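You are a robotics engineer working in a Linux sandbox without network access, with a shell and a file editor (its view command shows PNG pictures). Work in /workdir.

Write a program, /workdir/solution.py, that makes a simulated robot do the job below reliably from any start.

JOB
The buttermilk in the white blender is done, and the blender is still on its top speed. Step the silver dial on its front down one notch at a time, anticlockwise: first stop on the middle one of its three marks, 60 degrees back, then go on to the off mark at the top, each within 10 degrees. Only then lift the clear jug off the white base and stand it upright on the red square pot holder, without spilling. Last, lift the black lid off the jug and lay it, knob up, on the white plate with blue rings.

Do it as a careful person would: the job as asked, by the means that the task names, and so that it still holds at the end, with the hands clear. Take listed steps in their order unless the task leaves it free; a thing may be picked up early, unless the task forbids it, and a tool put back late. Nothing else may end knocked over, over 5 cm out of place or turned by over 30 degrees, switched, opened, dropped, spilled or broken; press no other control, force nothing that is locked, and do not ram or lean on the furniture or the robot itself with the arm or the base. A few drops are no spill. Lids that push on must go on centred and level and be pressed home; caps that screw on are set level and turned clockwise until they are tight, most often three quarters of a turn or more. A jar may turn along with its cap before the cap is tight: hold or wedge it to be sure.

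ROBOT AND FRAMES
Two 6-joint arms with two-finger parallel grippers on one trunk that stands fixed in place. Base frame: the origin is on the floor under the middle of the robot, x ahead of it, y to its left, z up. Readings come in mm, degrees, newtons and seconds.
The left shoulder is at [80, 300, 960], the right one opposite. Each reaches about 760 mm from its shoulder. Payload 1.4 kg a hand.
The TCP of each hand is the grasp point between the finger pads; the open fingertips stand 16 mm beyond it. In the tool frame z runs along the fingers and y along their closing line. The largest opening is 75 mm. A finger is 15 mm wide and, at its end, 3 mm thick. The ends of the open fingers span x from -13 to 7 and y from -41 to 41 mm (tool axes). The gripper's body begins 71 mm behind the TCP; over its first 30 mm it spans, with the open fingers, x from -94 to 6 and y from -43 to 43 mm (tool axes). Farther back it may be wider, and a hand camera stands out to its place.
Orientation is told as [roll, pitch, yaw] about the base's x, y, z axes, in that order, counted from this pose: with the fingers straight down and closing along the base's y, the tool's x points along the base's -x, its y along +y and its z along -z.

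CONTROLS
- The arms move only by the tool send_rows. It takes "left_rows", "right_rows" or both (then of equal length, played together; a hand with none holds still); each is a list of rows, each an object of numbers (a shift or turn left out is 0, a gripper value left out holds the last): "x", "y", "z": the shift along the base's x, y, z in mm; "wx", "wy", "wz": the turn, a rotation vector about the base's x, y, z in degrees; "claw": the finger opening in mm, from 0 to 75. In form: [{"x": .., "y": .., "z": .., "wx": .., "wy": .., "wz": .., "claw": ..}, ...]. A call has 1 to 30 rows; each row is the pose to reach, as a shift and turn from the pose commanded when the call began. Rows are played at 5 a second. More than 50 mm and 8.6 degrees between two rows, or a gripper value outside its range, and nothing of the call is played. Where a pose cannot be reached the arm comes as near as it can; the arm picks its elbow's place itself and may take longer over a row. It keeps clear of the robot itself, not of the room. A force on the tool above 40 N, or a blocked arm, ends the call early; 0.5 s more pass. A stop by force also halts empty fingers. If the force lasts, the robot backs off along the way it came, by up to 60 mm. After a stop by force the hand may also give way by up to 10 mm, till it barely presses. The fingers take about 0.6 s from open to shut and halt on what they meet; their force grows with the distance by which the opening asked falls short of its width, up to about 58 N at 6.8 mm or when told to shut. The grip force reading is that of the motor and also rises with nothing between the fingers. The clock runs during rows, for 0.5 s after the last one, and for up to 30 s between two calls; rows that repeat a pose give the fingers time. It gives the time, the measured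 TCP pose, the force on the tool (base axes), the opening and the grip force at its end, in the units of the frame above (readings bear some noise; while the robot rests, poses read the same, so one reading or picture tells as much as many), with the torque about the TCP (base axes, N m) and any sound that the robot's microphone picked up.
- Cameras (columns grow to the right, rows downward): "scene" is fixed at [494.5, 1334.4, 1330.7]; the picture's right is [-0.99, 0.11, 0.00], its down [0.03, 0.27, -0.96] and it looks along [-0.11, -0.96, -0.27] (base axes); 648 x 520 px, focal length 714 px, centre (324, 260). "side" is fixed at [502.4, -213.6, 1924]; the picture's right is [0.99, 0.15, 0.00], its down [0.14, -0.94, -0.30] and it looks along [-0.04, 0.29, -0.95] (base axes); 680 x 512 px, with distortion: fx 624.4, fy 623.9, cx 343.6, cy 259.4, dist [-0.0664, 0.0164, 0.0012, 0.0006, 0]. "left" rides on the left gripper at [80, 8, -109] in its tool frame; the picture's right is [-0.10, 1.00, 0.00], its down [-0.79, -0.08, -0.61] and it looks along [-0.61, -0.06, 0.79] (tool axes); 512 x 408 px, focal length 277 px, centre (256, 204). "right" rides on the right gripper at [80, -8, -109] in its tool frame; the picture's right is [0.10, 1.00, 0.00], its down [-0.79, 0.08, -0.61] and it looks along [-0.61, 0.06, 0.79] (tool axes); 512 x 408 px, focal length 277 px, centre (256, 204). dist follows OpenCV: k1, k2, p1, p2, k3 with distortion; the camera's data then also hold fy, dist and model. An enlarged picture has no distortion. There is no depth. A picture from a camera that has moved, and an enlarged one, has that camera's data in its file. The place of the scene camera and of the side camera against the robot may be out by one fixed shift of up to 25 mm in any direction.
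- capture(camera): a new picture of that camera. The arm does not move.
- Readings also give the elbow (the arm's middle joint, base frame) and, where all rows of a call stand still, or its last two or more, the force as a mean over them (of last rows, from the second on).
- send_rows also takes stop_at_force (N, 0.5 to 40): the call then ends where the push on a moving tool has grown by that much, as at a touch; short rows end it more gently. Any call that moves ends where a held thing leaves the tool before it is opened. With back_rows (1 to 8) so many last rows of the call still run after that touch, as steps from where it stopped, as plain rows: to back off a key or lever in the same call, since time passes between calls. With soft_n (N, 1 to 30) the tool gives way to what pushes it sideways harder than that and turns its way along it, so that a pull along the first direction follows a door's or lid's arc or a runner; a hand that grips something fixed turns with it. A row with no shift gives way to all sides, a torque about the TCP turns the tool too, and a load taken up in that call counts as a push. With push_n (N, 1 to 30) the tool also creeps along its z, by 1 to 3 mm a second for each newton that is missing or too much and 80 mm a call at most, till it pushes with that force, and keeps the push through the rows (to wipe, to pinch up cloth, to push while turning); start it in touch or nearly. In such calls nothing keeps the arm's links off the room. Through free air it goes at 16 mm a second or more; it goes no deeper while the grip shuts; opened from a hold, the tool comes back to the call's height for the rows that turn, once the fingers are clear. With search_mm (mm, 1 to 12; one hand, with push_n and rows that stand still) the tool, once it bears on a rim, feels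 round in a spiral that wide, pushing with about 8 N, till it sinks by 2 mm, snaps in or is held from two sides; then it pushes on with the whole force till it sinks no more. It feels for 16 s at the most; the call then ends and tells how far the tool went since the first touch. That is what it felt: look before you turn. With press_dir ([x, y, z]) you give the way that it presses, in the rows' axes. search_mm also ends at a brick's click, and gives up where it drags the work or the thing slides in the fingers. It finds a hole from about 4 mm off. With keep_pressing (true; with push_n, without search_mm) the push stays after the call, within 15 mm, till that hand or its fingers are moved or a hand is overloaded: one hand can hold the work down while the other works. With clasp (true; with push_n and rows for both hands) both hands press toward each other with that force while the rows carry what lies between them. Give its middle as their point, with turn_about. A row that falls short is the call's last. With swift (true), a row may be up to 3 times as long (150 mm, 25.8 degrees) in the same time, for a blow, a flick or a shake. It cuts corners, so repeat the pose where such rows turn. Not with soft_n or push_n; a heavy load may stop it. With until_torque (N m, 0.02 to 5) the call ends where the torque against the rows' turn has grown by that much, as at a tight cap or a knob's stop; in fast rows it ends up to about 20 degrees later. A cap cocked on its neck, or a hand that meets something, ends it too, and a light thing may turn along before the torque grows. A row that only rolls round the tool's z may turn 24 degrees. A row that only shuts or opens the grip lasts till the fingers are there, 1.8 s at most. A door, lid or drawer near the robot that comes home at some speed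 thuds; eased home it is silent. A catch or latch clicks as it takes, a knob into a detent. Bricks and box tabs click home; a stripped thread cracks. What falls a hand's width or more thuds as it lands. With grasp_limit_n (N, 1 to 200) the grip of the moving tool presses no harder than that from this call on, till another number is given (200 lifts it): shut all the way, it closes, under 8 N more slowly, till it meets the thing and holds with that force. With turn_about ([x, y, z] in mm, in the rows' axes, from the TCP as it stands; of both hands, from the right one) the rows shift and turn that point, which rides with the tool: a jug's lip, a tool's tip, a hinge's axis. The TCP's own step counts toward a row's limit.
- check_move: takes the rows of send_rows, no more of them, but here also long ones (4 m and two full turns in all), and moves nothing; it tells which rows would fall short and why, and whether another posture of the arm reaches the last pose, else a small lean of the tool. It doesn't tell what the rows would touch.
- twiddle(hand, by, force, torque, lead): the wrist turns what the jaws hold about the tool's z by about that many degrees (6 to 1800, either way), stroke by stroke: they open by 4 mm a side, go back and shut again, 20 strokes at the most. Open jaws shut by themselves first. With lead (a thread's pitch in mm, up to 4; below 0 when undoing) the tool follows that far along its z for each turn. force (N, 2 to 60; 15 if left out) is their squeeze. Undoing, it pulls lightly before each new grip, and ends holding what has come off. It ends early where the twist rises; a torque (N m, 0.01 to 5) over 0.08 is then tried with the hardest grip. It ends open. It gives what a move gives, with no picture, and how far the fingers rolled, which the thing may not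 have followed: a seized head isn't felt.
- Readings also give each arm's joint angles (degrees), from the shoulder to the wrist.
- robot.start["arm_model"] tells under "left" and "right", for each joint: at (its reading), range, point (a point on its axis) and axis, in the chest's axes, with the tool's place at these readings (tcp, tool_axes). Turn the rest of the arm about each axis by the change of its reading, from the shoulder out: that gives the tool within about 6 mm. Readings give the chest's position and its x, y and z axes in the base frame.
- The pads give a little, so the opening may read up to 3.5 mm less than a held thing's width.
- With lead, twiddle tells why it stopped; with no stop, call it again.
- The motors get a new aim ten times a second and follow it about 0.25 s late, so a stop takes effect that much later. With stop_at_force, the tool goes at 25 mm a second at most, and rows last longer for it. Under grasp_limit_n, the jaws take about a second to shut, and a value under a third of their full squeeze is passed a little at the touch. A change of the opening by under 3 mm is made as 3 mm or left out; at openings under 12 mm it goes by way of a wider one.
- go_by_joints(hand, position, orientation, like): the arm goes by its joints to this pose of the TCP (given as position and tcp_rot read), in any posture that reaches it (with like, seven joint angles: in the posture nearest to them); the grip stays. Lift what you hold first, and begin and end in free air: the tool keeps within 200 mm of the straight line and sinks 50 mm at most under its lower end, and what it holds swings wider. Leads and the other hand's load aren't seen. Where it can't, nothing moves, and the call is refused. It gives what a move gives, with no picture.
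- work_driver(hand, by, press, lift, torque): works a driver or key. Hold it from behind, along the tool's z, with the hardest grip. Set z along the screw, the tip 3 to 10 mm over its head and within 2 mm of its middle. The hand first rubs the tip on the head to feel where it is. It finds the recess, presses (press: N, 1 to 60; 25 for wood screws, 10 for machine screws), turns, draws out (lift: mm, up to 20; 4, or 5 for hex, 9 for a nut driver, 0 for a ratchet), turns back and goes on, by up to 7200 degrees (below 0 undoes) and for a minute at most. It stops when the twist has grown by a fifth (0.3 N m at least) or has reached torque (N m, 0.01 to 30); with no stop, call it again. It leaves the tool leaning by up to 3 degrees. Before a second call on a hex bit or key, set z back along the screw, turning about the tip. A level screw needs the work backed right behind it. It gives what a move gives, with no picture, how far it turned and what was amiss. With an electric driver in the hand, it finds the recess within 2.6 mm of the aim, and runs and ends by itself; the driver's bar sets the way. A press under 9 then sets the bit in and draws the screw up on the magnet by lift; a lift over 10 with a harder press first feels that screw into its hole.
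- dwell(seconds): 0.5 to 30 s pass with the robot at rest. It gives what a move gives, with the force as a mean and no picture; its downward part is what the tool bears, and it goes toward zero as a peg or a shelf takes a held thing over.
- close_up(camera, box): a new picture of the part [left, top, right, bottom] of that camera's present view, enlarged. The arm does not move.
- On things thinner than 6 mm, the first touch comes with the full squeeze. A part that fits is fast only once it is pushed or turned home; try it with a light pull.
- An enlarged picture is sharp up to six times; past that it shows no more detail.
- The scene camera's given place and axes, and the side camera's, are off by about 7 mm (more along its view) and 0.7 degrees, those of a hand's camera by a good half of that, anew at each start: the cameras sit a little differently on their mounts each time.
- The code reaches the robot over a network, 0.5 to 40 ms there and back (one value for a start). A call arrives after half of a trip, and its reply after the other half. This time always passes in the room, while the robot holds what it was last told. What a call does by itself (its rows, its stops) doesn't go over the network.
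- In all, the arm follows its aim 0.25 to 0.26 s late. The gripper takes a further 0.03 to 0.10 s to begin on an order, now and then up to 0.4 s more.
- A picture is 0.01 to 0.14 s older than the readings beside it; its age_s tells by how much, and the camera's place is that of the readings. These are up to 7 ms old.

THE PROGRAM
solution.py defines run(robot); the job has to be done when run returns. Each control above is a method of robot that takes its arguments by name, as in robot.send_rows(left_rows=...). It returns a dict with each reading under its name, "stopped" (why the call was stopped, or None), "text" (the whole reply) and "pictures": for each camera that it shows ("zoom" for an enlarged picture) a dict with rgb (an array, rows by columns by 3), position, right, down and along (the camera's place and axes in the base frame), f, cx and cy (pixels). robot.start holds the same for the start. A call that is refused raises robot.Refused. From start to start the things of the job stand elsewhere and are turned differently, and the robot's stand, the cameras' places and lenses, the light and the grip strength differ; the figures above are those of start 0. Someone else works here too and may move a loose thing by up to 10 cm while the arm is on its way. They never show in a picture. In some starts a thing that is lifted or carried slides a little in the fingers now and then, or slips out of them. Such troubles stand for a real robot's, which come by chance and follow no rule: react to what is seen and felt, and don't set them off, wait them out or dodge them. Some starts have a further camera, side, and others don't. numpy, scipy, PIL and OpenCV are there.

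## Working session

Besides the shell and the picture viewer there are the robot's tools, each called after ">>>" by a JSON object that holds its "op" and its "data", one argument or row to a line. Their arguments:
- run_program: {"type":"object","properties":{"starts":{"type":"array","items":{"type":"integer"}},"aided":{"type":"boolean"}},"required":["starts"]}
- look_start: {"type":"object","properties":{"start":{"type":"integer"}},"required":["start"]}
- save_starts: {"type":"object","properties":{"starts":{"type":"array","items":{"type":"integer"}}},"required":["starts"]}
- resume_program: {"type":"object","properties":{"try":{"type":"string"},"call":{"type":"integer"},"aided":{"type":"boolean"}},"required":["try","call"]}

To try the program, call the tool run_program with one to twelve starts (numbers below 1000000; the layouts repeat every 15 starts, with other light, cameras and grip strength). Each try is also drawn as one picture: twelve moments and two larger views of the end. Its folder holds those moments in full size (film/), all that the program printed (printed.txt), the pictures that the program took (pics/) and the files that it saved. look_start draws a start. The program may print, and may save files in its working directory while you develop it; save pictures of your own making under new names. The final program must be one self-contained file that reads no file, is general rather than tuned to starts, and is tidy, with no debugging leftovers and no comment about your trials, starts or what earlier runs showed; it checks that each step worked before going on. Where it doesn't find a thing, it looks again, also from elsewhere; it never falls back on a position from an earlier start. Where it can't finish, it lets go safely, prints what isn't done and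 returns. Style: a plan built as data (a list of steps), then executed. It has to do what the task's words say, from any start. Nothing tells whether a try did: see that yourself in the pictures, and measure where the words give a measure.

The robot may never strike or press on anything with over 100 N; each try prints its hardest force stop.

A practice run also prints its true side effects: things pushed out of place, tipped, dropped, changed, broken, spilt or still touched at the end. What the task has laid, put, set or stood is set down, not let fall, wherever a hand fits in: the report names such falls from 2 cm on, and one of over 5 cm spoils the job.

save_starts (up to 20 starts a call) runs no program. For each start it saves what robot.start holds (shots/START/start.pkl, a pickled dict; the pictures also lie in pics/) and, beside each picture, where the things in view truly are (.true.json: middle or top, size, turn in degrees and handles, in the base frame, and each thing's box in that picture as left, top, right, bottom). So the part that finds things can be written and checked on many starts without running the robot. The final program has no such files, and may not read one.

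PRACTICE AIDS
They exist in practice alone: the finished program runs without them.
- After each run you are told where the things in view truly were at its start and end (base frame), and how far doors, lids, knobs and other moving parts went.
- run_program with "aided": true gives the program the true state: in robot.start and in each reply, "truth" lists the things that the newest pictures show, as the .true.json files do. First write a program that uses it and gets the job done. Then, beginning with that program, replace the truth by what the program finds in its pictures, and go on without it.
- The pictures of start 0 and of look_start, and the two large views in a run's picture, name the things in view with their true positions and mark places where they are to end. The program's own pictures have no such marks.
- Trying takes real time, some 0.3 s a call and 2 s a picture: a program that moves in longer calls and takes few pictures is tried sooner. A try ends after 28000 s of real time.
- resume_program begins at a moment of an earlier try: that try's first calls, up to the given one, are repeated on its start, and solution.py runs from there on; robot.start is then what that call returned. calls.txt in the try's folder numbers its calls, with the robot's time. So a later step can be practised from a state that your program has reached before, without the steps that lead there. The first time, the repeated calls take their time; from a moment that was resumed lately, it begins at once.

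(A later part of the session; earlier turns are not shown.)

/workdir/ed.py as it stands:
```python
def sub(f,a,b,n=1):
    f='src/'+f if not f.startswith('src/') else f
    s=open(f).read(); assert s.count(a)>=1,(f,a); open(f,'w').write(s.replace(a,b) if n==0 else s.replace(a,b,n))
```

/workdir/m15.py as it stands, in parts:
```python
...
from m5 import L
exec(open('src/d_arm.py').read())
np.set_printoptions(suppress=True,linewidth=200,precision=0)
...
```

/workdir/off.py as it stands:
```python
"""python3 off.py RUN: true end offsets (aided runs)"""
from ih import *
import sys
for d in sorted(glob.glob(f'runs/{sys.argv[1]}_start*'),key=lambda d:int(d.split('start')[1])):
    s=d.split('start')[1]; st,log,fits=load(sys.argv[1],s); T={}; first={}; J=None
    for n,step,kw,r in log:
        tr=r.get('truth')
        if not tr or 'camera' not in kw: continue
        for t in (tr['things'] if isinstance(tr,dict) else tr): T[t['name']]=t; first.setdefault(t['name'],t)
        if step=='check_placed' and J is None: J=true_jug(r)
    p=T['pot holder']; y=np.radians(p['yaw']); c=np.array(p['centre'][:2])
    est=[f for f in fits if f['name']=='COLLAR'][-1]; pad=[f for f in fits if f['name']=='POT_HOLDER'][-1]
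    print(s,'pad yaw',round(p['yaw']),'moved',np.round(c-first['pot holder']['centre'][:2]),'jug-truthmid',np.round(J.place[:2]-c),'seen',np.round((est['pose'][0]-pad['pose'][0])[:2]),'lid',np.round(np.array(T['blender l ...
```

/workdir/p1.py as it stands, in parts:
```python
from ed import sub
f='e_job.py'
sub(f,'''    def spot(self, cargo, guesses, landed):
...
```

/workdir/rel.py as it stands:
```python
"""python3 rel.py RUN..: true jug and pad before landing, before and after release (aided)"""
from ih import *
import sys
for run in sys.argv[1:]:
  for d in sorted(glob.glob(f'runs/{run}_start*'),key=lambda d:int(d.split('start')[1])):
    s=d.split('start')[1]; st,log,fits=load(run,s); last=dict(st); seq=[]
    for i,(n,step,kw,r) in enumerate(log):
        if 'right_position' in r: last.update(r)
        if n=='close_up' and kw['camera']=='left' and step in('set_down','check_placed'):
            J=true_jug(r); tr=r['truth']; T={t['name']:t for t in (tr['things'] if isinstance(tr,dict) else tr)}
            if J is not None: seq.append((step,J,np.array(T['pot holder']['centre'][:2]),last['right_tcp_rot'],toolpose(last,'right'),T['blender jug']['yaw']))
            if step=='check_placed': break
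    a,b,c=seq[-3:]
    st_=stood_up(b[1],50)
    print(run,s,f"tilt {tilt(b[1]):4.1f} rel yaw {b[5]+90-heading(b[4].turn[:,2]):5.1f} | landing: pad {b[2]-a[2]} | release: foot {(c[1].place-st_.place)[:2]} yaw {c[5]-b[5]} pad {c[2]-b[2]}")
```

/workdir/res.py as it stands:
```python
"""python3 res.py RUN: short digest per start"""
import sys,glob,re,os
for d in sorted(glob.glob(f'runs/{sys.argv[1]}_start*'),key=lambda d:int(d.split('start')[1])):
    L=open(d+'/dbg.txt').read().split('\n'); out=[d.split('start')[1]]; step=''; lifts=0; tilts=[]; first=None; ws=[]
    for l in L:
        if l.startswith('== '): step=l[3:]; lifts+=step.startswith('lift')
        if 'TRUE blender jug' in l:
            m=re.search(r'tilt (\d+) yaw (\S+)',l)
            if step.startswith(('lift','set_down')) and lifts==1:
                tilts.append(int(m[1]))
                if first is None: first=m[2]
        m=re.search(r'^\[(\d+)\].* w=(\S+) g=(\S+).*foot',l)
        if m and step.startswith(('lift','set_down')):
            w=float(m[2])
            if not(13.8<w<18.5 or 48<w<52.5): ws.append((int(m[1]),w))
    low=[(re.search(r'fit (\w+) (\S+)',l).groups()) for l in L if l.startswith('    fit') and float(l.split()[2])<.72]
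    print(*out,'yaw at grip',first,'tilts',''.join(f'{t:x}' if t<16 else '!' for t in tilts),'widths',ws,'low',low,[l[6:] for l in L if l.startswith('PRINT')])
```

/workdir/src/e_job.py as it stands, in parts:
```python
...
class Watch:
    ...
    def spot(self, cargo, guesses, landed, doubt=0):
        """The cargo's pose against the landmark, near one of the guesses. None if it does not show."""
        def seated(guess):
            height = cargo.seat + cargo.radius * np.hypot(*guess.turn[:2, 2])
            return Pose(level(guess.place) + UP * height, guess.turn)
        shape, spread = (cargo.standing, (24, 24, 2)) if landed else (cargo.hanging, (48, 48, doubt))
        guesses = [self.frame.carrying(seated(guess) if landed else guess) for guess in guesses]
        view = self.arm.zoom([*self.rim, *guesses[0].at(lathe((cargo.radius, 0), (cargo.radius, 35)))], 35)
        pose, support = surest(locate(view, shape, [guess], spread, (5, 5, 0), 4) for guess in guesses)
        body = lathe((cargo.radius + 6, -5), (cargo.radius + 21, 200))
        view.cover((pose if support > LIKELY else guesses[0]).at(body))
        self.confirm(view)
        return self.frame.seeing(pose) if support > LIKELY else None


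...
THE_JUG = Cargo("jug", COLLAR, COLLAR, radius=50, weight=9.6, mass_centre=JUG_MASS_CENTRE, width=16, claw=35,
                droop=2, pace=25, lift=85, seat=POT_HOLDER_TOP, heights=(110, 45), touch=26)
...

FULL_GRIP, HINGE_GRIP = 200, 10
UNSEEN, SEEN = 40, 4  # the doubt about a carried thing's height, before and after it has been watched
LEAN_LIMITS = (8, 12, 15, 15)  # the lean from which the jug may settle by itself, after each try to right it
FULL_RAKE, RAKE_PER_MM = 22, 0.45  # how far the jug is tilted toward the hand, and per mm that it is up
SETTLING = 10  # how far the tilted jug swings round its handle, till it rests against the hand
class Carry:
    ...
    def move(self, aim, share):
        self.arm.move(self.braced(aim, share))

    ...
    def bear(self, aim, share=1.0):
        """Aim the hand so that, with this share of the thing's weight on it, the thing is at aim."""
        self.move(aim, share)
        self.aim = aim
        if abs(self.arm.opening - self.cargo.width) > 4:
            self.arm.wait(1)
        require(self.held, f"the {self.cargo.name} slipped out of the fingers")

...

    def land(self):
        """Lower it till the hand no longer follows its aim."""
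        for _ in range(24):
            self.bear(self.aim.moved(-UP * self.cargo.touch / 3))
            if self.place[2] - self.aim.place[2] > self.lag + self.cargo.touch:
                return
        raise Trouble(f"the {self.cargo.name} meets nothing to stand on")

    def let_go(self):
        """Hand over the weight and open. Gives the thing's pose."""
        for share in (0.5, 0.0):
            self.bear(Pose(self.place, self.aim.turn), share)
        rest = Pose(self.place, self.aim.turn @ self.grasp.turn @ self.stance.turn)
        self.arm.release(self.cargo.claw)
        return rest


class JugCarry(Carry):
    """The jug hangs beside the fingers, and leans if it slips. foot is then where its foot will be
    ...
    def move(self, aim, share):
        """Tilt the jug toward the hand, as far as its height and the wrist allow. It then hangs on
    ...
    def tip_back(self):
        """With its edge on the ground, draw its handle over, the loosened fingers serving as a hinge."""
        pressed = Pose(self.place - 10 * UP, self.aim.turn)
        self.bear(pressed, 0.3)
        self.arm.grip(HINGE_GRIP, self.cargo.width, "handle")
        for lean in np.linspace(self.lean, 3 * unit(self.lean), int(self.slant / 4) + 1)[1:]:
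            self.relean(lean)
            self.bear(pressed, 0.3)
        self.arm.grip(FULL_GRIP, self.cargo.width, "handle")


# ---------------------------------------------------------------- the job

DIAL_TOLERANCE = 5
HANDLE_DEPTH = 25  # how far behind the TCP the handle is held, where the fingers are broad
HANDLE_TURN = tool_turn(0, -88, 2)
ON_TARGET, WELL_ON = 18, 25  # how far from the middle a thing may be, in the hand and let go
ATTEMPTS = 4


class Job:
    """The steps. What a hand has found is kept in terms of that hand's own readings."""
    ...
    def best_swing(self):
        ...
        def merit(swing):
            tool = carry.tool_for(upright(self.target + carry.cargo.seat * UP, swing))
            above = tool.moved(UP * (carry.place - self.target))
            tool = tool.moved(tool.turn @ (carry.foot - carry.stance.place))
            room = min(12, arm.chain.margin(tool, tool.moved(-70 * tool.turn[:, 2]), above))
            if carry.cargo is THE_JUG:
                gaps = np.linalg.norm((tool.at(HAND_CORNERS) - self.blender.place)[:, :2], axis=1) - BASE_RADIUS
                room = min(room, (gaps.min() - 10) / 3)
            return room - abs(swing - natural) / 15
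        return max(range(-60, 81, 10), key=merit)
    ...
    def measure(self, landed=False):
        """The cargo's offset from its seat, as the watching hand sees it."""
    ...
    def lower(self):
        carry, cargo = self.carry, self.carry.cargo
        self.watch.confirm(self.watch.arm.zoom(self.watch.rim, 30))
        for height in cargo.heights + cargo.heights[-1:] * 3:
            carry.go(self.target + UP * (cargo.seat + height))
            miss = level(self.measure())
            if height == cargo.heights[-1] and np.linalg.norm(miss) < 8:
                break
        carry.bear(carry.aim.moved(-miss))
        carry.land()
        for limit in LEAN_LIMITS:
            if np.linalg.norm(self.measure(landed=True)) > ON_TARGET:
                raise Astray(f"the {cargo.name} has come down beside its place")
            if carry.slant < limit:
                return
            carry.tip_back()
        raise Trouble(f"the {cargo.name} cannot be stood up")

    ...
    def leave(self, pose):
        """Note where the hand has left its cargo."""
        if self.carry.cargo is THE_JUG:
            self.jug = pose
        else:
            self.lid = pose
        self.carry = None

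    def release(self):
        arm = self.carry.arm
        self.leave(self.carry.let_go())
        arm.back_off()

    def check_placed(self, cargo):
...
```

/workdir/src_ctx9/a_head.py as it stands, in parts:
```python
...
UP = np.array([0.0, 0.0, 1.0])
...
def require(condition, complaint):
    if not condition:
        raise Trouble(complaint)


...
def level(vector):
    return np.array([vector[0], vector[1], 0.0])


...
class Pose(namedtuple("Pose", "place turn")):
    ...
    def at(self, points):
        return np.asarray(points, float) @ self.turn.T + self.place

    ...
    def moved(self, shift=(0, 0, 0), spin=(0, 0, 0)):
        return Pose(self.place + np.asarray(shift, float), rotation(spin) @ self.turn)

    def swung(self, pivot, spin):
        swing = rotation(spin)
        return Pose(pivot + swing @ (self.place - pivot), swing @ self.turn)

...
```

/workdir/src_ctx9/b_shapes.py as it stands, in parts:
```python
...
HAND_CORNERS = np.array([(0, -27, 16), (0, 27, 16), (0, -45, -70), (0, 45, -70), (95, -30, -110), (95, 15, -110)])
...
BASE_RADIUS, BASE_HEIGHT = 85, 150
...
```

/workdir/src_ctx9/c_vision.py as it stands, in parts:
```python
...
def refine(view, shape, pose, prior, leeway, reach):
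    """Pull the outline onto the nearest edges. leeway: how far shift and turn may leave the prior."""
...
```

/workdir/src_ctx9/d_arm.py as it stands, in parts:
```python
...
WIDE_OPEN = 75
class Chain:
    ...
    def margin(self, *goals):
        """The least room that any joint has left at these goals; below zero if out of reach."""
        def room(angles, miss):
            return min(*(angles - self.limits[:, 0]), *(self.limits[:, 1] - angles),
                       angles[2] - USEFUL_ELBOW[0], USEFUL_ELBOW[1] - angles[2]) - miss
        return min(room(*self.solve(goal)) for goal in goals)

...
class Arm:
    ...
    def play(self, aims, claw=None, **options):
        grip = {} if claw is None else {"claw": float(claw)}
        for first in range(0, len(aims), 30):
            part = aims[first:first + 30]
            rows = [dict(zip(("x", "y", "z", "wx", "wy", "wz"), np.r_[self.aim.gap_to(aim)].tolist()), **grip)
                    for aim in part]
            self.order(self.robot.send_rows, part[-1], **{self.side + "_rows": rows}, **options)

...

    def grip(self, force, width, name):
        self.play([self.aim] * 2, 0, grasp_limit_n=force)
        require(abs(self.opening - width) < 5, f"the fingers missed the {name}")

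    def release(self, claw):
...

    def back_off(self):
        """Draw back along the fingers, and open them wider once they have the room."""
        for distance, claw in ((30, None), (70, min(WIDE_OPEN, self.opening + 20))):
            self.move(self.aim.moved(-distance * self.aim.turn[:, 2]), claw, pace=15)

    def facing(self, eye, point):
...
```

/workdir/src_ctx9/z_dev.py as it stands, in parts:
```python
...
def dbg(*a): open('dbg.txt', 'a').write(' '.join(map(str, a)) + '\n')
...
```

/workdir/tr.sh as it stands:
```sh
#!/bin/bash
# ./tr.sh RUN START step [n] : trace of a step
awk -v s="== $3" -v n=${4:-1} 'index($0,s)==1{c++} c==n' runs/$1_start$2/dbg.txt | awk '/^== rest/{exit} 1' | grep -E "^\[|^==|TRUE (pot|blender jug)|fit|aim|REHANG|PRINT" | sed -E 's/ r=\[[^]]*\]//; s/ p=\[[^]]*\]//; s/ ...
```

```bash
cd /workdir; cat > p2.py <<'E'
from ed import sub
f='e_job.py'
sub(f,'''(5, 5, 0), 4) for guess in guesses)
        body''','''(5, 5, 0), 4) for guess in guesses)
        if len(guesses) > 1 and not landed:  # lean and distance look much alike: let the likeliest guess decide
            pose, support = refine(view, shape, pose, guesses[0], np.r_[spread, 8, 8, 0], 5)
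        body''')
sub(f,'''        self.arm.release(self.cargo.claw)
        return rest
''','''        self.open()
        return rest

    def freed(self, tool):
        """The pose in which a hand that has set the thing down has room to open."""
        return tool

    def open(self):
        self.arm.release(self.cargo.claw)
''')
sub(f,'''        self.arm.grip(FULL_GRIP, self.cargo.width, "handle")

''','''        self.arm.grip(FULL_GRIP, self.cargo.width, "handle")

    def freed(self, tool):
        return tool.swung(tool.at((0, 0, -HANDLE_DEPTH)), UP * (SETTLING + 5))

    def open(self):
        """Swing the loosened fingers away from the jug's wall, or they would push it as they open."""
        self.arm.release(self.cargo.width + 5)
        self.arm.move(self.freed(self.arm.aim), self.cargo.claw)

''')
sub(f,'''HANDLE_DEPTH = 25  # how far behind the TCP the handle is held, where the fingers are broad
''','')
sub(f,'''FULL_GRIP, HINGE_GRIP = 200, 10
''','''FULL_GRIP, HINGE_GRIP = 200, 10
HANDLE_DEPTH = 25  # how far behind the TCP the handle is held, where the fingers are broad
''')
sub(f,'''            room = min(12, arm.chain.margin(tool, tool.moved(-70 * tool.turn[:, 2]), above))
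            if carry.cargo is THE_JUG:
                gaps = np.linalg.norm((tool.at(HAND_CORNERS) - self.blender.place)[:, :2], axis=1) - BASE_RADIUS
                room = min(room, (gaps.min() - 10) / 3)
''','''            freed = carry.freed(tool)
            room = min(12, arm.chain.margin(above, tool, freed.moved(-70 * freed.turn[:, 2])))
            if carry.cargo is THE_JUG:
                corners = np.r_[tool.at(HAND_CORNERS), freed.at(HAND_CORNERS)] - self.blender.place
                room = min(room, (np.hypot(*corners.T[:2]).min() - BASE_RADIUS - 10) / 3)
''')
sub(f,'''        arm = self.carry.arm
        self.leave(self.carry.let_go())
        arm.back_off()
''','''        """Let go and draw back; farther, if the fingers then still shut on something."""
        arm, claw = self.carry.arm, self.carry.cargo.claw
        self.leave(self.carry.let_go())
        arm.back_off(100)
        if arm.shut(HINGE_GRIP) > 5:
            arm.release(claw)
            arm.back_off(60)
''')
sub(f,'''            arm.back_off()
''','''            arm.back_off(100)
''')
f='d_arm.py'
sub(f,'''    def grip(self, force, width, name):
        self.play([self.aim] * 2, 0, grasp_limit_n=force)
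        require(abs(self.opening - width) < 5, f"the fingers missed the {name}")
''','''    def shut(self, force):
        self.play([self.aim] * 2, 0, grasp_limit_n=force)
        return self.opening

    def grip(self, force, width, name):
        require(abs(self.shut(force) - width) < 5, f"the fingers missed the {name}")
''')
sub(f,'''    def back_off(self):
        """Draw back along the fingers, and open them wider once they have the room."""
        for distance, claw in ((30, None), (70, min(WIDE_OPEN, self.opening + 20))):
            self.move(self.aim.moved(-distance * self.aim.turn[:, 2]), claw, pace=15)
''','''    def back_off(self, distance):
        self.move(self.aim.moved(-distance * self.aim.turn[:, 2]), pace=15)
''')
E
python3 p2.py; cat >> src/z_dev.py <<'E'
_best = Job.best_swing
def best_swing(job):
    s = _best(job); dbg('    SWING', s); return s
Job.best_swing = best_swing
E
./build.sh dev; awk 'length>120' src/[a-y]*.py
```

```text
1262 solution.py
```

>>> {"op": "run_program", "data": {
  "starts": [23,41,73,47,52,57],
  "aided": true
}}

```text
start 23: the program ran to its end; ended at 212 s after 186 calls; force stops 0; side effects: none; picture: runs/050_start23/film.png
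truly, at the start (base frame, mm): mixer grinder speed dial middle [577.0, -10.0, 885.0], turned to 120.0 degrees (shut 0.0, open 120.0); blender jug middle [670.0, -35.0, 1053.0], turned -90.0 degrees; pot holder middle [480.0, 150.0, 806.0], turned -90.0 degrees; blender lid middle [670.0, -10.0, 1162.0], turned -90.0 degrees; dinner plate middle [300.0, 396.0, 812.0], turned 1.0 degrees; tongs middle [515.0, 475.0, 815.0], turned -87.0 degrees; chilli middle [450.0, -50.0, 810.0], turned -80.0 degrees; chilli middle [485.0, -50.0, 810.0], turned -88.0 degrees; dish cloth middle [303.0, 47.0, 801.0], its own corners [[224.0, 132.0, 801.0], [219.0, -27.0, 801.0], [378.0, -34.0, 801.0], [383.0, 125.0, 801.0]], 100% lying open; top right drawers drawer middle [441.0, 100.0, 688.0], slid to 0.0 (shut 0.0, open 475.0); chilli middle [520.0, -50.0, 810.0], turned -96.0 degrees; cinnamon jar middle [685.0, 355.0, 923.0], turned 180.0 degrees; lid middle [685.0, 355.0, 957.0], turned 180.0 degrees; oil spoon middle [565.0, 550.0, 807.0], turned 82.0 degrees; paprika jar middle [690.0, 355.0, 1045.0], turned 180.0 degrees; kitchen scale tare button middle [694.0, 140.0, 819.0], slid to -0.0 (shut 0.0, open 2.0)
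truly, at the end (base frame, mm): mixer grinder speed dial middle [577.0, -10.0, 885.0], turned to 0.2 degrees (shut 0.0, open 120.0); blender jug middle [491.0, 147.0, 913.0], turned -69.0 degrees; pot holder middle [494.0, 168.0, 806.0], turned -88.0 degrees; blender lid middle [309.0, 405.0, 822.0], turned -68.0 degrees; dinner plate middle [300.0, 396.0, 812.0], turned 0.0 degrees; lid middle [690.0, 355.0, 1079.0], turned 180.0 degrees; paprika jar middle [690.0, 355.0, 1045.0], turned 180.0 degrees; lid middle [685.0, 355.0, 957.0], turned 180.0 degrees; tongs middle [515.0, 475.0, 815.0], turned -87.0 degrees; cinnamon jar middle [685.0, 355.0, 923.0], turned 180.0 degrees; dish cloth middle [303.0, 47.0, 801.0], its own corners [[224.0, 132.0, 801.0], [219.0, -27.0, 801.0], [378.0, -34.0, 801.0], [383.0, 125.0, 801.0]], 100% lying open; chilli middle [450.0, -50.0, 810.0], turned -80.0 degrees; chilli middle [485.0, -50.0, 810.0], turned -88.0 degrees; chilli middle [520.0, -50.0, 810.0], turned -96.0 degrees; lid middle [780.0, 355.0, 1079.0], turned -180.0 degrees
truly, parts that move: mixer grinder speed dial turns from 0 (shut) to 120 (open) degrees: 120 at the start, 0.2 to 120 on the way, 0.2 at the end; top right drawers drawer slides from 0 (shut) to 475 (open) mm: 0 at the start, 0 to 0 on the way, 0 at the end; kitchen scale tare button slides from 0 (shut) to 2 (open) mm: -0 at the start, -0 to -0 on the way, -0 at the end; second right drawers drawer slides from 0 (shut) to 475 (open) mm: 0 at the start, 0 to 0 on the way, 0 at the end; mixer grinder drive turns from 0 (shut) to 180 (open) degrees: 124993 at the start, 124993 to 124993 on the way, 124993 at the end
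Done.

start 41: the program ran to its end; ended at 213 s after 191 calls; force stops 0; side effects: none; picture: runs/050_start41/film.png
truly, at the start (base frame, mm): mixer grinder speed dial middle [577.0, -60.0, 885.0], turned to 120.0 degrees (shut 0.0, open 120.0); blender jug middle [670.0, -85.0, 1053.0], turned -90.0 degrees; pot holder middle [480.0, 100.0, 806.0], turned -90.0 degrees; blender lid middle [670.0, -60.0, 1162.0], turned -90.0 degrees; dinner plate middle [334.0, 324.0, 812.0], turned 87.0 degrees; tongs middle [515.0, 425.0, 815.0], turned -87.0 degrees; chilli middle [450.0, -100.0, 810.0], turned -80.0 degrees; chilli middle [485.0, -100.0, 810.0], turned -88.0 degrees; chilli middle [520.0, -100.0, 810.0], turned -96.0 degrees; cinnamon jar middle [685.0, 305.0, 923.0], turned 180.0 degrees; oil spoon middle [565.0, 500.0, 807.0], turned 82.0 degrees; top right drawers drawer middle [441.0, 50.0, 688.0], slid to 0.0 (shut 0.0, open 475.0); dish cloth middle [303.0, -3.0, 801.0], its own corners [[224.0, 82.0, 801.0], [219.0, -77.0, 801.0], [378.0, -84.0, 801.0], [383.0, 75.0, 801.0]], 100% lying open; paprika jar middle [690.0, 305.0, 1045.0], turned 180.0 degrees; oil jar middle [722.0, 437.0, 874.0], turned -72.0 degrees; lid middle [722.0, 437.0, 940.0], turned -72.0 degrees
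truly, at the end (base frame, mm): mixer grinder speed dial middle [577.0, -60.0, 885.0], turned to 0.0 degrees (shut 0.0, open 120.0); blender jug middle [495.0, 84.0, 914.0], turned -65.0 degrees; pot holder middle [487.0, 106.0, 806.0], turned -89.0 degrees; blender lid middle [342.0, 327.0, 822.0], turned -38.0 degrees; dinner plate middle [334.0, 324.0, 812.0], turned 87.0 degrees; paprika jar middle [690.0, 305.0, 1045.0], turned 180.0 degrees; tongs middle [515.0, 425.0, 815.0], turned -87.0 degrees; chilli middle [450.0, -100.0, 810.0], turned -80.0 degrees; chilli middle [485.0, -100.0, 810.0], turned -88.0 degrees; cinnamon jar middle [685.0, 305.0, 923.0], turned 180.0 degrees; chilli middle [520.0, -100.0, 810.0], turned -96.0 degrees; oil spoon middle [565.0, 500.0, 807.0], turned 82.0 degrees; lid middle [722.0, 437.0, 940.0], turned -72.0 degrees; dish cloth middle [303.0, -3.0, 801.0], its own corners [[224.0, 82.0, 801.0], [219.0, -77.0, 801.0], [378.0, -84.0, 801.0], [383.0, 75.0, 801.0]], 100% lying open; lid middle [780.0, 305.0, 1079.0], turned -180.0 degrees; black pepper jar middle [780.0, 305.0, 1045.0], turned 180.0 degrees
truly, parts that move: mixer grinder speed dial turns from 0 (shut) to 120 (open) degrees: 120 at the start, -0 to 120 on the way, 0 at the end; top right drawers drawer slides from 0 (shut) to 475 (open) mm: 0 at the start, 0 to 0 on the way, 0 at the end; kitchen scale tare button slides from 0 (shut) to 2 (open) mm: -0 at the start, -0 to -0 on the way, -0 at the end; second right drawers drawer slides from 0 (shut) to 475 (open) mm: 0 at the start, 0 to 0 on the way, 0 at the end; mixer grinder drive turns from 0 (shut) to 180 (open) degrees: 127338 at the start, 127338 to 127338 on the way, 127338 at the end
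Done.

start 73: the program ran to its end; ended at 213 s after 192 calls; force stops 0; side effects: none; picture: runs/050_start73/film.png
truly, at the start (base frame, mm): mixer grinder speed dial middle [577.0, -60.0, 885.0], turned to 120.0 degrees (shut 0.0, open 120.0); blender jug middle [670.0, -85.0, 1053.0], turned -90.0 degrees; pot holder middle [480.0, 100.0, 806.0], turned -90.0 degrees; blender lid middle [670.0, -60.0, 1162.0], turned -90.0 degrees; dinner plate middle [318.0, 343.0, 812.0], turned 96.0 degrees; tongs middle [515.0, 425.0, 815.0], turned -87.0 degrees; chilli middle [450.0, -100.0, 810.0], turned -80.0 degrees; chilli middle [485.0, -100.0, 810.0], turned -88.0 degrees; chilli middle [520.0, -100.0, 810.0], turned -96.0 degrees; cinnamon jar middle [685.0, 305.0, 923.0], turned 180.0 degrees; oil spoon middle [565.0, 500.0, 807.0], turned 82.0 degrees; dish cloth middle [303.0, -3.0, 801.0], its own corners [[224.0, 82.0, 801.0], [219.0, -77.0, 801.0], [378.0, -84.0, 801.0], [383.0, 75.0, 801.0]], 100% lying open; paprika jar middle [690.0, 305.0, 1045.0], turned 180.0 degrees; oil jar middle [722.0, 437.0, 874.0], turned -72.0 degrees; wooden spatula middle [687.0, 506.0, 869.0], turned -178.0 degrees; lid middle [722.0, 437.0, 940.0], turned -72.0 degrees
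truly, at the end (base frame, mm): mixer grinder speed dial middle [577.0, -60.0, 885.0], turned to 0.2 degrees (shut 0.0, open 120.0); blender jug middle [498.0, 89.0, 913.0], turned -53.0 degrees; pot holder middle [485.0, 104.0, 806.0], turned -89.0 degrees; blender lid middle [326.0, 346.0, 822.0], turned -33.0 degrees; dinner plate middle [318.0, 343.0, 812.0], turned 96.0 degrees; paprika jar middle [690.0, 305.0, 1045.0], turned 180.0 degrees; tongs middle [515.0, 425.0, 815.0], turned -87.0 degrees; chilli middle [450.0, -100.0, 810.0], turned -80.0 degrees; chilli middle [485.0, -100.0, 810.0], turned -88.0 degrees; cinnamon jar middle [685.0, 305.0, 923.0], turned 180.0 degrees; chilli middle [520.0, -100.0, 810.0], turned -96.0 degrees; oil spoon middle [565.0, 500.0, 807.0], turned 82.0 degrees; lid middle [722.0, 437.0, 940.0], turned -72.0 degrees; dish cloth middle [303.0, -3.0, 801.0], its own corners [[224.0, 82.0, 801.0], [219.0, -77.0, 801.0], [378.0, -84.0, 801.0], [383.0, 75.0, 801.0]], 100% lying open; black pepper jar middle [780.0, 305.0, 1045.0], turned 180.0 degrees; mixer grinder drive middle [670.0, -60.0, 946.0], turned to 135843.1 degrees (shut 0.0, open 180.0)
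truly, parts that move: mixer grinder speed dial turns from 0 (shut) to 120 (open) degrees: 120 at the start, 0.2 to 120 on the way, 0.2 at the end; kitchen scale tare button slides from 0 (shut) to 2 (open) mm: -0 at the start, -0 to -0 on the way, -0 at the end; second right drawers drawer slides from 0 (shut) to 475 (open) mm: 0 at the start, 0 to 0 on the way, 0 at the end; mixer grinder drive turns from 0 (shut) to 180 (open) degrees: 135843 at the start, 135843 to 135843 on the way, 135843 at the end; right pot cupboard door turns from 0 (shut) to 108 (open) degrees: 0 at the start, 0 to 0 on the way, 0 at the end
Done.

start 47: the program ran to its end; ended at 217 s after 189 calls; force stops 0; side effects: none; picture: runs/050_start47/film.png
truly, at the start (base frame, mm): mixer grinder speed dial middle [627.0, -60.0, 885.0], turned to 120.0 degrees (shut 0.0, open 120.0); blender jug middle [720.0, -85.0, 1053.0], turned -90.0 degrees; pot holder middle [620.0, 142.0, 806.0], turned 92.0 degrees; blender lid middle [720.0, -60.0, 1162.0], turned -90.0 degrees; dinner plate middle [384.0, 348.0, 812.0], turned 89.0 degrees; tongs middle [565.0, 425.0, 815.0], turned -87.0 degrees; chilli middle [500.0, -100.0, 810.0], turned -80.0 degrees; chilli middle [535.0, -100.0, 810.0], turned -88.0 degrees; chilli middle [570.0, -100.0, 810.0], turned -96.0 degrees; dish cloth middle [353.0, -3.0, 801.0], its own corners [[274.0, 82.0, 801.0], [269.0, -77.0, 801.0], [428.0, -84.0, 801.0], [433.0, 75.0, 801.0]], 100% lying open; oil spoon middle [615.0, 500.0, 807.0], turned 82.0 degrees; top right drawers drawer middle [491.0, 50.0, 688.0], slid to 0.0 (shut 0.0, open 475.0); cinnamon jar middle [735.0, 305.0, 923.0], turned 180.0 degrees; lid middle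 [735.0, 305.0, 957.0], turned 180.0 degrees; paprika jar middle [740.0, 305.0, 1045.0], turned 180.0 degrees; lid middle [740.0, 305.0, 1079.0], turned 180.0 degrees
truly, at the end (base frame, mm): mixer grinder speed dial middle [627.0, -60.0, 885.0], turned to 0.2 degrees (shut 0.0, open 120.0); blender jug middle [650.0, 122.0, 912.0], turned -67.0 degrees; pot holder middle [626.0, 147.0, 806.0], turned 93.0 degrees; blender lid middle [388.0, 342.0, 822.0], turned -77.0 degrees; dinner plate middle [384.0, 348.0, 812.0], turned 89.0 degrees; tongs middle [565.0, 425.0, 815.0], turned -87.0 degrees; chilli middle [500.0, -100.0, 810.0], turned -80.0 degrees; lid middle [740.0, 305.0, 1079.0], turned 180.0 degrees; paprika jar middle [740.0, 305.0, 1045.0], turned 180.0 degrees; chilli middle [535.0, -100.0, 810.0], turned -88.0 degrees; lid middle [735.0, 305.0, 957.0], turned 180.0 degrees; chilli middle [570.0, -100.0, 810.0], turned -96.0 degrees; dish cloth middle [353.0, -3.0, 801.0], its own corners [[274.0, 82.0, 801.0], [269.0, -77.0, 801.0], [428.0, -84.0, 801.0], [433.0, 75.0, 801.0]], 100% lying open; cinnamon jar middle [735.0, 305.0, 923.0], turned 180.0 degrees
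truly, parts that move: mixer grinder speed dial turns from 0 (shut) to 120 (open) degrees: 120 at the start, 0.2 to 120 on the way, 0.2 at the end; top right drawers drawer slides from 0 (shut) to 475 (open) mm: 0 at the start, 0 to 0 on the way, 0 at the end; kitchen scale tare button slides from 0 (shut) to 2 (open) mm: -0 at the start, -0 to -0 on the way, -0 at the end; second right drawers drawer slides from 0 (shut) to 475 (open) mm: 0 at the start, 0 to 0 on the way, 0 at the end; mixer grinder drive turns from 0 (shut) to 180 (open) degrees: 124006 at the start, 124006 to 124006 on the way, 124006 at the end
Done.

start 52: the program ran to its end; ended at 234 s after 205 calls; force stops 0; side effects: none; picture: runs/050_start52/film.png
truly, at the start (base frame, mm): mixer grinder speed dial middle [577.0, -60.0, 885.0], turned to 120.0 degrees (shut 0.0, open 120.0); blender jug middle [670.0, -85.0, 1053.0], turned -90.0 degrees; pot holder middle [547.0, 127.0, 806.0], turned 177.0 degrees; blender lid middle [670.0, -60.0, 1162.0], turned -90.0 degrees; dinner plate middle [310.0, 386.0, 812.0], turned 102.0 degrees; tongs middle [515.0, 425.0, 815.0], turned -87.0 degrees; chilli middle [450.0, -100.0, 810.0], turned -80.0 degrees; chilli middle [485.0, -100.0, 810.0], turned -88.0 degrees; chilli middle [520.0, -100.0, 810.0], turned -96.0 degrees; cinnamon jar middle [685.0, 305.0, 923.0], turned 180.0 degrees; oil spoon middle [565.0, 500.0, 807.0], turned 82.0 degrees; lid middle [685.0, 305.0, 957.0], turned 180.0 degrees; top right drawers drawer middle [441.0, 50.0, 688.0], slid to 0.0 (shut 0.0, open 475.0); dish cloth middle [303.0, -3.0, 801.0], its own corners [[224.0, 82.0, 801.0], [219.0, -77.0, 801.0], [378.0, -84.0, 801.0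], [383.0, 75.0, 801.0]], 100% lying open; paprika jar middle [690.0, 305.0, 1045.0], turned 180.0 degrees; lid middle [690.0, 305.0, 1079.0], turned 180.0 degrees
truly, at the end (base frame, mm): mixer grinder speed dial middle [577.0, -60.0, 885.0], turned to 0.3 degrees (shut 0.0, open 120.0); blender jug middle [565.0, 118.0, 913.0], turned -90.0 degrees; pot holder middle [557.0, 134.0, 806.0], turned 178.0 degrees; blender lid middle [319.0, 389.0, 822.0], turned -9.0 degrees; dinner plate middle [310.0, 386.0, 812.0], turned 102.0 degrees; lid middle [690.0, 305.0, 1079.0], turned 180.0 degrees; paprika jar middle [690.0, 305.0, 1045.0], turned 180.0 degrees; tongs middle [515.0, 425.0, 815.0], turned -87.0 degrees; lid middle [685.0, 305.0, 957.0], turned 180.0 degrees; chilli middle [450.0, -100.0, 810.0], turned -80.0 degrees; chilli middle [485.0, -100.0, 810.0], turned -88.0 degrees; cinnamon jar middle [685.0, 305.0, 923.0], turned 180.0 degrees; chilli middle [520.0, -100.0, 810.0], turned -96.0 degrees; oil spoon middle [565.0, 500.0, 807.0], turned 82.0 degrees; lid middle [722.0, 437.0, 940.0], turned -72.0 degrees; dish cloth middle [303.0, -3.0, 801.0], its own corners [[224.0, 82.0, 801.0], [219.0, -77.0, 801.0], [378.0, -84.0, 801.0], [383.0, 75.0, 801.0]], 100% lying open
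truly, parts that move: mixer grinder speed dial turns from 0 (shut) to 120 (open) degrees: 120 at the start, 0.3 to 120 on the way, 0.3 at the end; top right drawers drawer slides from 0 (shut) to 475 (open) mm: 0 at the start, 0 to 0 on the way, 0 at the end; kitchen scale tare button slides from 0 (shut) to 2 (open) mm: -0 at the start, -0 to -0 on the way, -0 at the end; second right drawers drawer slides from 0 (shut) to 475 (open) mm: 0 at the start, 0 to 0 on the way, 0 at the end; mixer grinder drive turns from 0 (shut) to 180 (open) degrees: 133506 at the start, 133506 to 133506 on the way, 133506 at the end; right pot cupboard door turns from 0 (shut) to 108 (open) degrees: 0 at the start, 0 to 0 on the way, 0 at the end
Done.

start 57: the program ran to its end; ended at 222 s after 197 calls; force stops 0; side effects: none; picture: runs/050_start57/film.png
truly, at the start (base frame, mm): mixer grinder speed dial middle [577.0, -60.0, 885.0], turned to 120.0 degrees (shut 0.0, open 120.0); blender jug middle [670.0, -85.0, 1053.0], turned -90.0 degrees; pot holder middle [479.0, 63.0, 806.0], turned 100.0 degrees; blender lid middle [670.0, -60.0, 1162.0], turned -90.0 degrees; dinner plate middle [309.0, 328.0, 812.0], turned -83.0 degrees; tongs middle [515.0, 425.0, 815.0], turned -87.0 degrees; chilli middle [450.0, -100.0, 810.0], turned -80.0 degrees; chilli middle [485.0, -100.0, 810.0], turned -88.0 degrees; chilli middle [520.0, -100.0, 810.0], turned -96.0 degrees; cinnamon jar middle [685.0, 305.0, 923.0], turned 180.0 degrees; oil spoon middle [565.0, 500.0, 807.0], turned 82.0 degrees; lid middle [685.0, 305.0, 957.0], turned 180.0 degrees; top right drawers drawer middle [441.0, 50.0, 688.0], slid to 0.0 (shut 0.0, open 475.0); dish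 cloth middle [303.0, -3.0, 801.0], its own corners [[224.0, 82.0, 801.0], [219.0, -77.0, 801.0], [378.0, -84.0, 801.0], [383.0, 75.0, 801.0]], 100% lying open; paprika jar middle [690.0, 305.0, 1045.0], turned 180.0 degrees; lid middle [690.0, 305.0, 1079.0], turned 180.0 degrees
truly, at the end (base frame, mm): mixer grinder speed dial middle [577.0, -60.0, 885.0], turned to 0.1 degrees (shut 0.0, open 120.0); blender jug middle [510.0, 46.0, 912.0], turned -86.0 degrees; pot holder middle [488.0, 70.0, 806.0], turned 101.0 degrees; blender lid middle [310.0, 334.0, 822.0], turned -9.0 degrees; dinner plate middle [309.0, 328.0, 812.0], turned -83.0 degrees; lid middle [690.0, 305.0, 1079.0], turned 180.0 degrees; paprika jar middle [690.0, 305.0, 1045.0], turned 180.0 degrees; tongs middle [515.0, 425.0, 815.0], turned -87.0 degrees; lid middle [685.0, 305.0, 957.0], turned 180.0 degrees; chilli middle [450.0, -100.0, 810.0], turned -80.0 degrees; chilli middle [485.0, -100.0, 810.0], turned -88.0 degrees; cinnamon jar middle [685.0, 305.0, 923.0], turned 180.0 degrees; chilli middle [520.0, -100.0, 810.0], turned -96.0 degrees; lid middle [722.0, 437.0, 940.0], turned -72.0 degrees; oil spoon middle [565.0, 500.0, 807.0], turned 82.0 degrees; dish cloth middle [303.0, -3.0, 801.0], its own corners [[224.0, 82.0, 801.0], [219.0, -77.0, 801.0], [378.0, -84.0, 801.0], [383.0, 75.0, 801.0]], 100% lying open
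truly, parts that move: mixer grinder speed dial turns from 0 (shut) to 120 (open) degrees: 120 at the start, 0.1 to 120 on the way, 0.1 at the end; top right drawers drawer slides from 0 (shut) to 475 (open) mm: 0 at the start, 0 to 0 on the way, 0 at the end; kitchen scale tare button slides from 0 (shut) to 2 (open) mm: -0 at the start, -0 to -0 on the way, -0 at the end; second right drawers drawer slides from 0 (shut) to 475 (open) mm: 0 at the start, 0 to 0 on the way, 0 at the end; mixer grinder drive turns from 0 (shut) to 180 (open) degrees: 128564 at the start, 128564 to 128564 on the way, 128564 at the end; right pot cupboard door turns from 0 (shut) to 108 (open) degrees: 0 at the start, 0 to 0 on the way, 0 at the end
Done.
```

```bash
cd /workdir; python3 rel.py 050; python3 off.py 050; python3 res.py 050 | sed 's/ low .*\] \[/ [/'; grep -h SWING runs/050*/dbg.txt | tr '\n' ' '; echo; for s in 23 52; do ./tr.sh 050 $s set_down | grep -E "^\[.*(J w|send_rows)|TRUE blender|REHANG|==" | cut -c1-175 | tail -32; done
```

```text
050 23 tilt  4.6 rel yaw   7.8 | landing: pad [ 9. 10.] | release: foot [ 5.30210899 -1.12393847] yaw 11.0 pad [5. 8.]
050 41 tilt  1.6 rel yaw   7.0 | landing: pad [5. 5.] | release: foot [ 3.61252706 -3.40762739] yaw 7.0 pad [2. 1.]
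050 47 tilt  1.8 rel yaw   7.7 | landing: pad [7. 4.] | release: foot [-0.54162318 -3.11254712] yaw 2.0 pad [-1.  1.]
050 52 tilt  5.0 rel yaw  12.2 | landing: pad [1. 0.] | release: foot [ 2.06064287 -1.64524706] yaw 5.0 pad [0. 0.]
050 57 tilt  2.2 rel yaw   8.1 | landing: pad [6. 5.] | release: foot [ 3.18409851 -1.72992929] yaw 2.0 pad [3. 2.]
050 73 tilt  4.8 rel yaw  15.3 | landing: pad [4. 3.] | release: foot [ 8.53346928 -5.4964907 ] yaw 11.0 pad [2. 1.]
23 pad yaw -88 moved [14. 18.] jug-truthmid [-11.  -2.] seen [3. 0.] lid [ 9.  9. 10.]
41 pad yaw -89 moved [7. 6.] jug-truthmid [-0. -5.] seen [9. 0.] lid [ 8.  3. 10.]
47 pad yaw 93 moved [6. 5.] jug-truthmid [14. -3.] seen [1. 1.] lid [ 4. -6. 10.]
52 pad yaw 178 moved [10.  7.] jug-truthmid [3. 6.] seen [ 2. -2.] lid [ 9.  3. 10.]
57 pad yaw 101 moved [9. 7.] jug-truthmid [19.  0.] seen [6. 3.] lid [ 1.  6. 10.]
73 pad yaw -89 moved [5. 4.] jug-truthmid [ 2. -1.] seen [8. 5.] lid [ 8.  3. 10.]
23 yaw at grip -81.0 tilts efdd8855 widths [] ['Done.']
41 yaw at grip -83.0 tilts f!aa5533 widths [] ['Done.']
47 yaw at grip -81.0 tilts f!!!!!22 widths [] ['Done.']
52 yaw at grip -77.0 tilts cd44337744 widths [] ['Done.']
57 yaw at grip -78.0 tilts f!aa5533 widths [] ['Done.']
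73 yaw at grip -75.0 tilts cd662277 widths [] ['Done.']
    SWING 0     SWING 0     SWING 10     SWING 30     SWING 10     SWING -10     SWING -20     SWING 80     SWING -10     SWING 80     SWING 10     SWING 20 
      TRUE blender jug [426.0, 124.0, 1048.0] tilt 13 yaw -80.0
      TRUE blender jug [426.0, 124.0, 1048.0] tilt 13 yaw -80.0
    REHANG lean [3.5 4.9 0. ] |6| place [466.6 157.1 936. ] tcp in jug [  24.8 -112.   116. ] pivot [-10.9   6.8   2.3]
[101] t=116.7 J w=14.0 g=55.0 q=[ 52.2  32.5 112.1 -72.2 138.9 -12. ] foot=[473.4 154.6 909. ] aim [473.1 154.8 901.1] lag [ 0.3 -0.2  7.9] rake [  0.7 -18.    0.3]
[102] t=117.6 J w=14.0 g=54.7 q=[ 50.9  35.7 110.9 -71.1 138.4  -9.9] foot=[482.3 151.7 883.2] aim [481.8 155.6 879.6] lag [ 0.5 -3.9  3.6] rake [  0.6 -16.    0.2]
[103] t=118.5 J w=14.0 g=55.3 q=[ 49.7  38.6 108.9 -69.2 137.1  -7. ] foot=[490.  155.1 866. ] aim [490.4 156.4 858.1] lag [-0.4 -1.3  7.9] rake [  0.5 -14.    0.2]
      TRUE blender jug [459.0, 123.0, 980.0] tilt 8 yaw -81.0
      TRUE blender jug [459.0, 123.0, 980.0] tilt 8 yaw -81.0
    REHANG lean [2.8 6.8 0. ] |7| place [487.6 155.1 865.6] tcp in jug [  24.8 -112.   116. ] pivot [-14.3   5.5   1.4]
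[107] t=123.2 J w=14.0 g=55.2 q=[ 50.   38.9 108.6 -69.1 137.2  -7. ] foot=[486.  158.2 864.4] aim [484.8 160.1 857.9] lag [ 1.2 -2.   6.5] rake [  0.5 -14.    0.2]
[108] t=124.1 J w=14.0 g=54.8 q=[ 50.   40.1 108.6 -69.8 137.2  -7. ] foot=[485.2 158.1 855. ] aim [484.8 160.1 849.2] lag [ 0.4 -2.1  5.7] rake [  0.6 -14.4   0.2]
[109] t=124.9 J w=14.0 g=55.3 q=[ 50.   41.4 108.6 -71.3 137.2  -7. ] foot=[485.3 158.7 847.3] aim [484.8 160.1 840.6] lag [ 0.4 -1.4  6.8] rake [  0.6 -14.5   0.2]
[110] t=125.8 J w=14.0 g=55.0 q=[ 49.6  41.7 107.6 -65.4 137.1  -3.5] foot=[482.2 158.9 833.7] aim [484.8 160.1 831.9] lag [-2.6 -1.2  1.8] rake [  0.4 -10.6   0.2]
[111] t=126.6 J w=14.0 g=55.0 q=[ 48.4  41.7 105.1 -57.1 136.4   0.8] foot=[483.9 157.8 824.3] aim [484.8 160.1 823.2] lag [-0.9 -2.3  1.1] rake [ 0.3 -6.7  0.1]
[112] t=127.4 J w=14.0 g=55.3 q=[ 47.5  41.9 102.3 -49.6 135.4   4.4] foot=[485.  159.  818.8] aim [484.8 160.1 814.6] lag [ 0.2 -1.1  4.2] rake [ 0.1 -2.8  0. ]
[113] t=128.2 J w=14.0 g=55.0 q=[ 46.8  42.4 100.1 -44.1 134.4   7.4] foot=[485.4 160.3 814.8] aim [484.8 160.1 805.9] lag [0.5 0.2 8.9] rake [ 0. -0.  0.]
[114] t=128.9 J w=14.0 g=55.1 q=[ 46.8  43.7 100.1 -44.4 134.5   7.4] foot=[483.6 158.6 802.2] aim [484.8 160.1 797.2] lag [-1.3 -1.5  5. ] rake [ 0. -0.  0.]
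[115] t=129.7 J w=14.0 g=55.5 q=[ 46.8  44.5 100.  -46.4 134.5   7.4] foot=[486.7 161.7 801.3] aim [484.8 160.1 788.6] lag [ 1.9  1.6 12.8] rake [ 0. -0.  0.]
[116] t=130.5 J w=14.0 g=55.5 q=[ 46.8  45.5 100.1 -48.9 134.5   7.5] foot=[489.9 165.5 801. ] aim [484.8 160.1 779.9] lag [ 5.1  5.3 21.1] rake [ 0. -0.  0.]
[117] t=131.2 J w=14.0 g=54.7 q=[ 46.8  46.6  99.8 -51.  134.4   7.8] foot=[493.7 169.9 800.8] aim [484.8 160.1 771.2] lag [ 8.8  9.8 29.6] rake [ 0. -0.  0.]
      TRUE blender jug [487.0, 135.0, 916.0] tilt 5 yaw -80.0
      TRUE blender jug [487.0, 135.0, 916.0] tilt 5 yaw -80.0
    REHANG lean [5.4 2.7 0. ] |6| place [496.9 169.6 800.4] tcp in jug [  24.8 -112.   116. ] pivot [-5.4 10.6  7.4]
== release
[121] t=135.5 J w=14.0 g=55.0 q=[ 47.   46.7  95.1 -42.9 134.5   6.8] foot=[497.  170.5 798.5] aim [496.9 169.6 800.4] lag [ 0.1  1.  -1.9] rake [ 0. -0.  0.]
[122] t=136.3 J w=14.0 g=55.2 q=[ 47.2  46.8  94.2 -41.6 134.4   5.4] foot=[495.7 168.3 796.3] aim [497.  170.5 798.5] lag [-1.3 -2.2 -2.2] rake [ 0. -0.  0.]
[123] t=138.0 send_rows right w=21.2 g=1.7 q=[ 47.2  46.8  94.3 -41.6 134.    5.7] foot=[494.3 170.2 796.8]
[124] t=139.2 send_rows right w=35.2 g=0.1 q=[ 44.1  44.5 100.7 -47.  116.8   2.7] foot=[467.2 159.9 790.2]
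[125] t=141.1 send_rows right w=35.2 g=0.1 q=[ 50.4  29.3 125.  -55.8 122.8   3. ]
[126] t=144.0 send_rows right w=0.0 g=1.4 q=[ 50.5  29.1 125.2 -56.3 123.2   3.3]
== check_placed jug
      TRUE blender jug [491.0, 147.0, 913.0] tilt 1 yaw -69.0
[107] t=126.3 J w=14.6 g=54.4 q=[ 48.2  49.2  88.4 -70.4 153.9 -16.2] foot=[552.2 134.2 877.5] aim [553.5 133.6 868.7] lag [-1.3  0.5  8.8] rake [ -3.3 -10.8  -0.3]
[108] t=127.2 J w=14.6 g=54.4 q=[ 48.3  50.5  88.3 -70.6 153.9 -16.3] foot=[551.1 133.4 864.2] aim [553.5 133.6 860. ] lag [-2.4 -0.3  4.2] rake [ -3.3 -10.9  -0.3]
[109] t=128.0 J w=14.6 g=53.7 q=[ 48.3  51.6  88.3 -71.7 153.9 -16.3] foot=[551.3 133.3 856.2] aim [553.5 133.6 851.4] lag [-2.2 -0.4  4.8] rake [ -3.3 -11.   -0.3]
[110] t=128.9 J w=14.6 g=53.7 q=[ 47.3  51.5  88.3 -62.3 153.8  -8.2] foot=[549.8 132.7 836.8] aim [553.5 133.6 842.7] lag [-3.6 -1.  -5.9] rake [-2.2 -7.2 -0.2]
[111] t=129.7 J w=14.6 g=54.2 q=[ 46.   51.3  87.2 -51.6 152.8   0.5] foot=[550.4 132.3 821.4] aim [553.5 133.6 834. ] lag [ -3.1  -1.4 -12.6] rake [-1.1 -3.5 -0.1]
[112] t=130.6 J w=14.6 g=53.8 q=[ 45.   51.1  84.4 -42.5 152.2   7.2] foot=[554.2 136.1 821.8] aim [553.5 133.6 825.4] lag [ 0.8  2.4 -3.6] rake [-0. -0. -0.]
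[113] t=131.4 J w=14.6 g=54.2 q=[ 45.   51.2  84.4 -42.4 152.1   7.4] foot=[554.6 136.4 821.2] aim [553.5 133.6 816.7] lag [1.1 2.7 4.5] rake [-0. -0. -0.]
[114] t=132.2 J w=14.6 g=53.7 q=[ 44.9  51.3  84.5 -42.7 151.8   7.4] foot=[555.  136.4 820.6] aim [553.5 133.6 808. ] lag [ 1.5  2.7 12.6] rake [-0. -0. -0.]
[115] t=132.9 J w=14.6 g=53.9 q=[ 44.9  52.   84.5 -44.6 151.8   7.4] foot=[557.8 139.2 820.4] aim [553.5 133.6 799.4] lag [ 4.3  5.6 21. ] rake [-0. -0. -0.]
[116] t=133.7 J w=14.6 g=54.2 q=[ 44.9  52.8  84.6 -46.8 151.8   7.6] foot=[560.3 142.8 819.4] aim [553.5 133.6 790.7] lag [ 6.8  9.2 28.7] rake [-0. -0. -0.]
      TRUE blender jug [566.0, 111.0, 915.0] tilt 7 yaw -94.0
      TRUE blender jug [566.0, 111.0, 915.0] tilt 7 yaw -94.0
    REHANG lean [5.1 8.8 0. ] |10| place [559.2 144.4 822.9] tcp in jug [  24.4 -112.1  116.3] pivot [-17.6  10.1   4.3]
[120] t=138.2 J w=14.6 g=53.3 q=[ 45.2  53.8  79.5 -39.7 151.5   5.8] foot=[557.6 145.1 819.5] aim [559.2 144.4 812.9] lag [-1.7  0.8  6.6] rake [-0. -0. -0.]
[121] t=139.2 send_rows right w=14.9 g=12.9 q=[ 45.2  53.9  79.3 -39.7 151.6   5.7] foot=[558.2 145.2 819.7]
    REHANG lean [3.3 5.7 0. ] |7| place [570.5 149.7 824.6] tcp in jug [  24.4 -112.1  116.3] pivot [-11.5   6.6   2.4]
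[122] t=140.0 J w=14.9 g=13.1 q=[ 45.7  53.2  82.8 -44.4 152.3   6. ] foot=[565.6 151.8 824.9] aim [559.2 144.4 812.9] lag [ 6.3  7.4 12. ] rake [-0. -0. -0.]
    REHANG lean [1.5 2.6 0. ] |3| place [568.7 145.1 820.5] tcp in jug [  24.4 -112.1  116.3] pivot [-5.3  3.   0.9]
[123] t=140.8 J w=14.9 g=12.7 q=[ 46.4  53.2  82.5 -43.8 153.5   6. ] foot=[564.8 147.8 819.8] aim [559.2 144.4 812.9] lag [5.6 3.5 6.9] rake [-0. -0. -0.]
[124] t=141.7 send_rows right w=14.6 g=53.7 q=[ 46.4  53.2  82.5 -43.8 153.5   5.9] foot=[564.5 147.5 819.7]
      TRUE blender jug [565.0, 118.0, 914.0] tilt 4 yaw -95.0
      TRUE blender jug [565.0, 118.0, 914.0] tilt 4 yaw -95.0
    REHANG lean [-0.6  4.4  0. ] |4| place [561.4 144.1 815.6] tcp in jug [  24.4 -112.1  116.3] pivot [-9.1 -1.1 -4.1]
== release
[128] t=146.2 J w=14.6 g=54.2 q=[ 46.1  53.2  81.1 -40.9 153.6   6.6] foot=[563.5 142.6 817.2] aim [561.4 144.1 815.6] lag [ 2.2 -1.5  1.6] rake [-0. -0. -0.]
[129] t=147.0 J w=14.6 g=54.1 q=[ 46.2  53.3  79.8 -38.5 153.2   5.9] foot=[561.5 141.3 814.2] aim [563.5 142.6 817.2] lag [-2.1 -1.3 -3. ] rake [-0. -0. -0.]
[130] t=148.3 send_rows right w=20.8 g=0.8 q=[ 46.2  53.4  79.7 -38.7 153.2   5.2] foot=[561.1 140.6 814.4]
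[131] t=149.5 send_rows right w=34.4 g=0.0 q=[ 43.6  48.9  90.  -45.7 137.2   4.1] foot=[539.9 136.8 809.8]
[132] t=151.4 send_rows right w=34.7 g=0.1 q=[ 53.   37.5 110.5 -54.  144.8   4.4]
[133] t=154.2 send_rows right w=0.0 g=41.9 q=[ 53.   37.2 110.8 -54.2 144.8   4.2]
== check_placed jug
      TRUE blender jug [565.0, 118.0, 913.0] tilt 2 yaw -90.0
```

```bash
cd /workdir; cat > p3.py <<'E'
from ed import sub
f='e_job.py'
sub(f,'''    def land(self):
        """Lower it till the hand no longer follows its aim."""
        for _ in range(24):
            self.bear(self.aim.moved(-UP * self.cargo.touch / 3))
''','''    def land(self, spot):
        """Lower it, steering for this spot, till the hand no longer follows its aim."""
        for _ in range(24):
            self.bear(self.aim.moved(level(spot - self.place) / 2 - UP * self.cargo.touch / 3))
''')
sub(f,'''            miss = level(self.measure())
            if height == cargo.heights[-1] and np.linalg.norm(miss) < 8:
                break
        carry.bear(carry.aim.moved(-miss))
        carry.land()
''','''            miss = np.linalg.norm(level(self.measure()))
            if height == cargo.heights[-1] and miss < 8:
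                break
        carry.land(self.target)
''')
sub(f,'''        carry.land()
        if carry.slant''','''        carry.land(carry.place)
        if carry.slant''')
E
python3 p3.py; ./build.sh dev
```

```text
1261 solution.py
```

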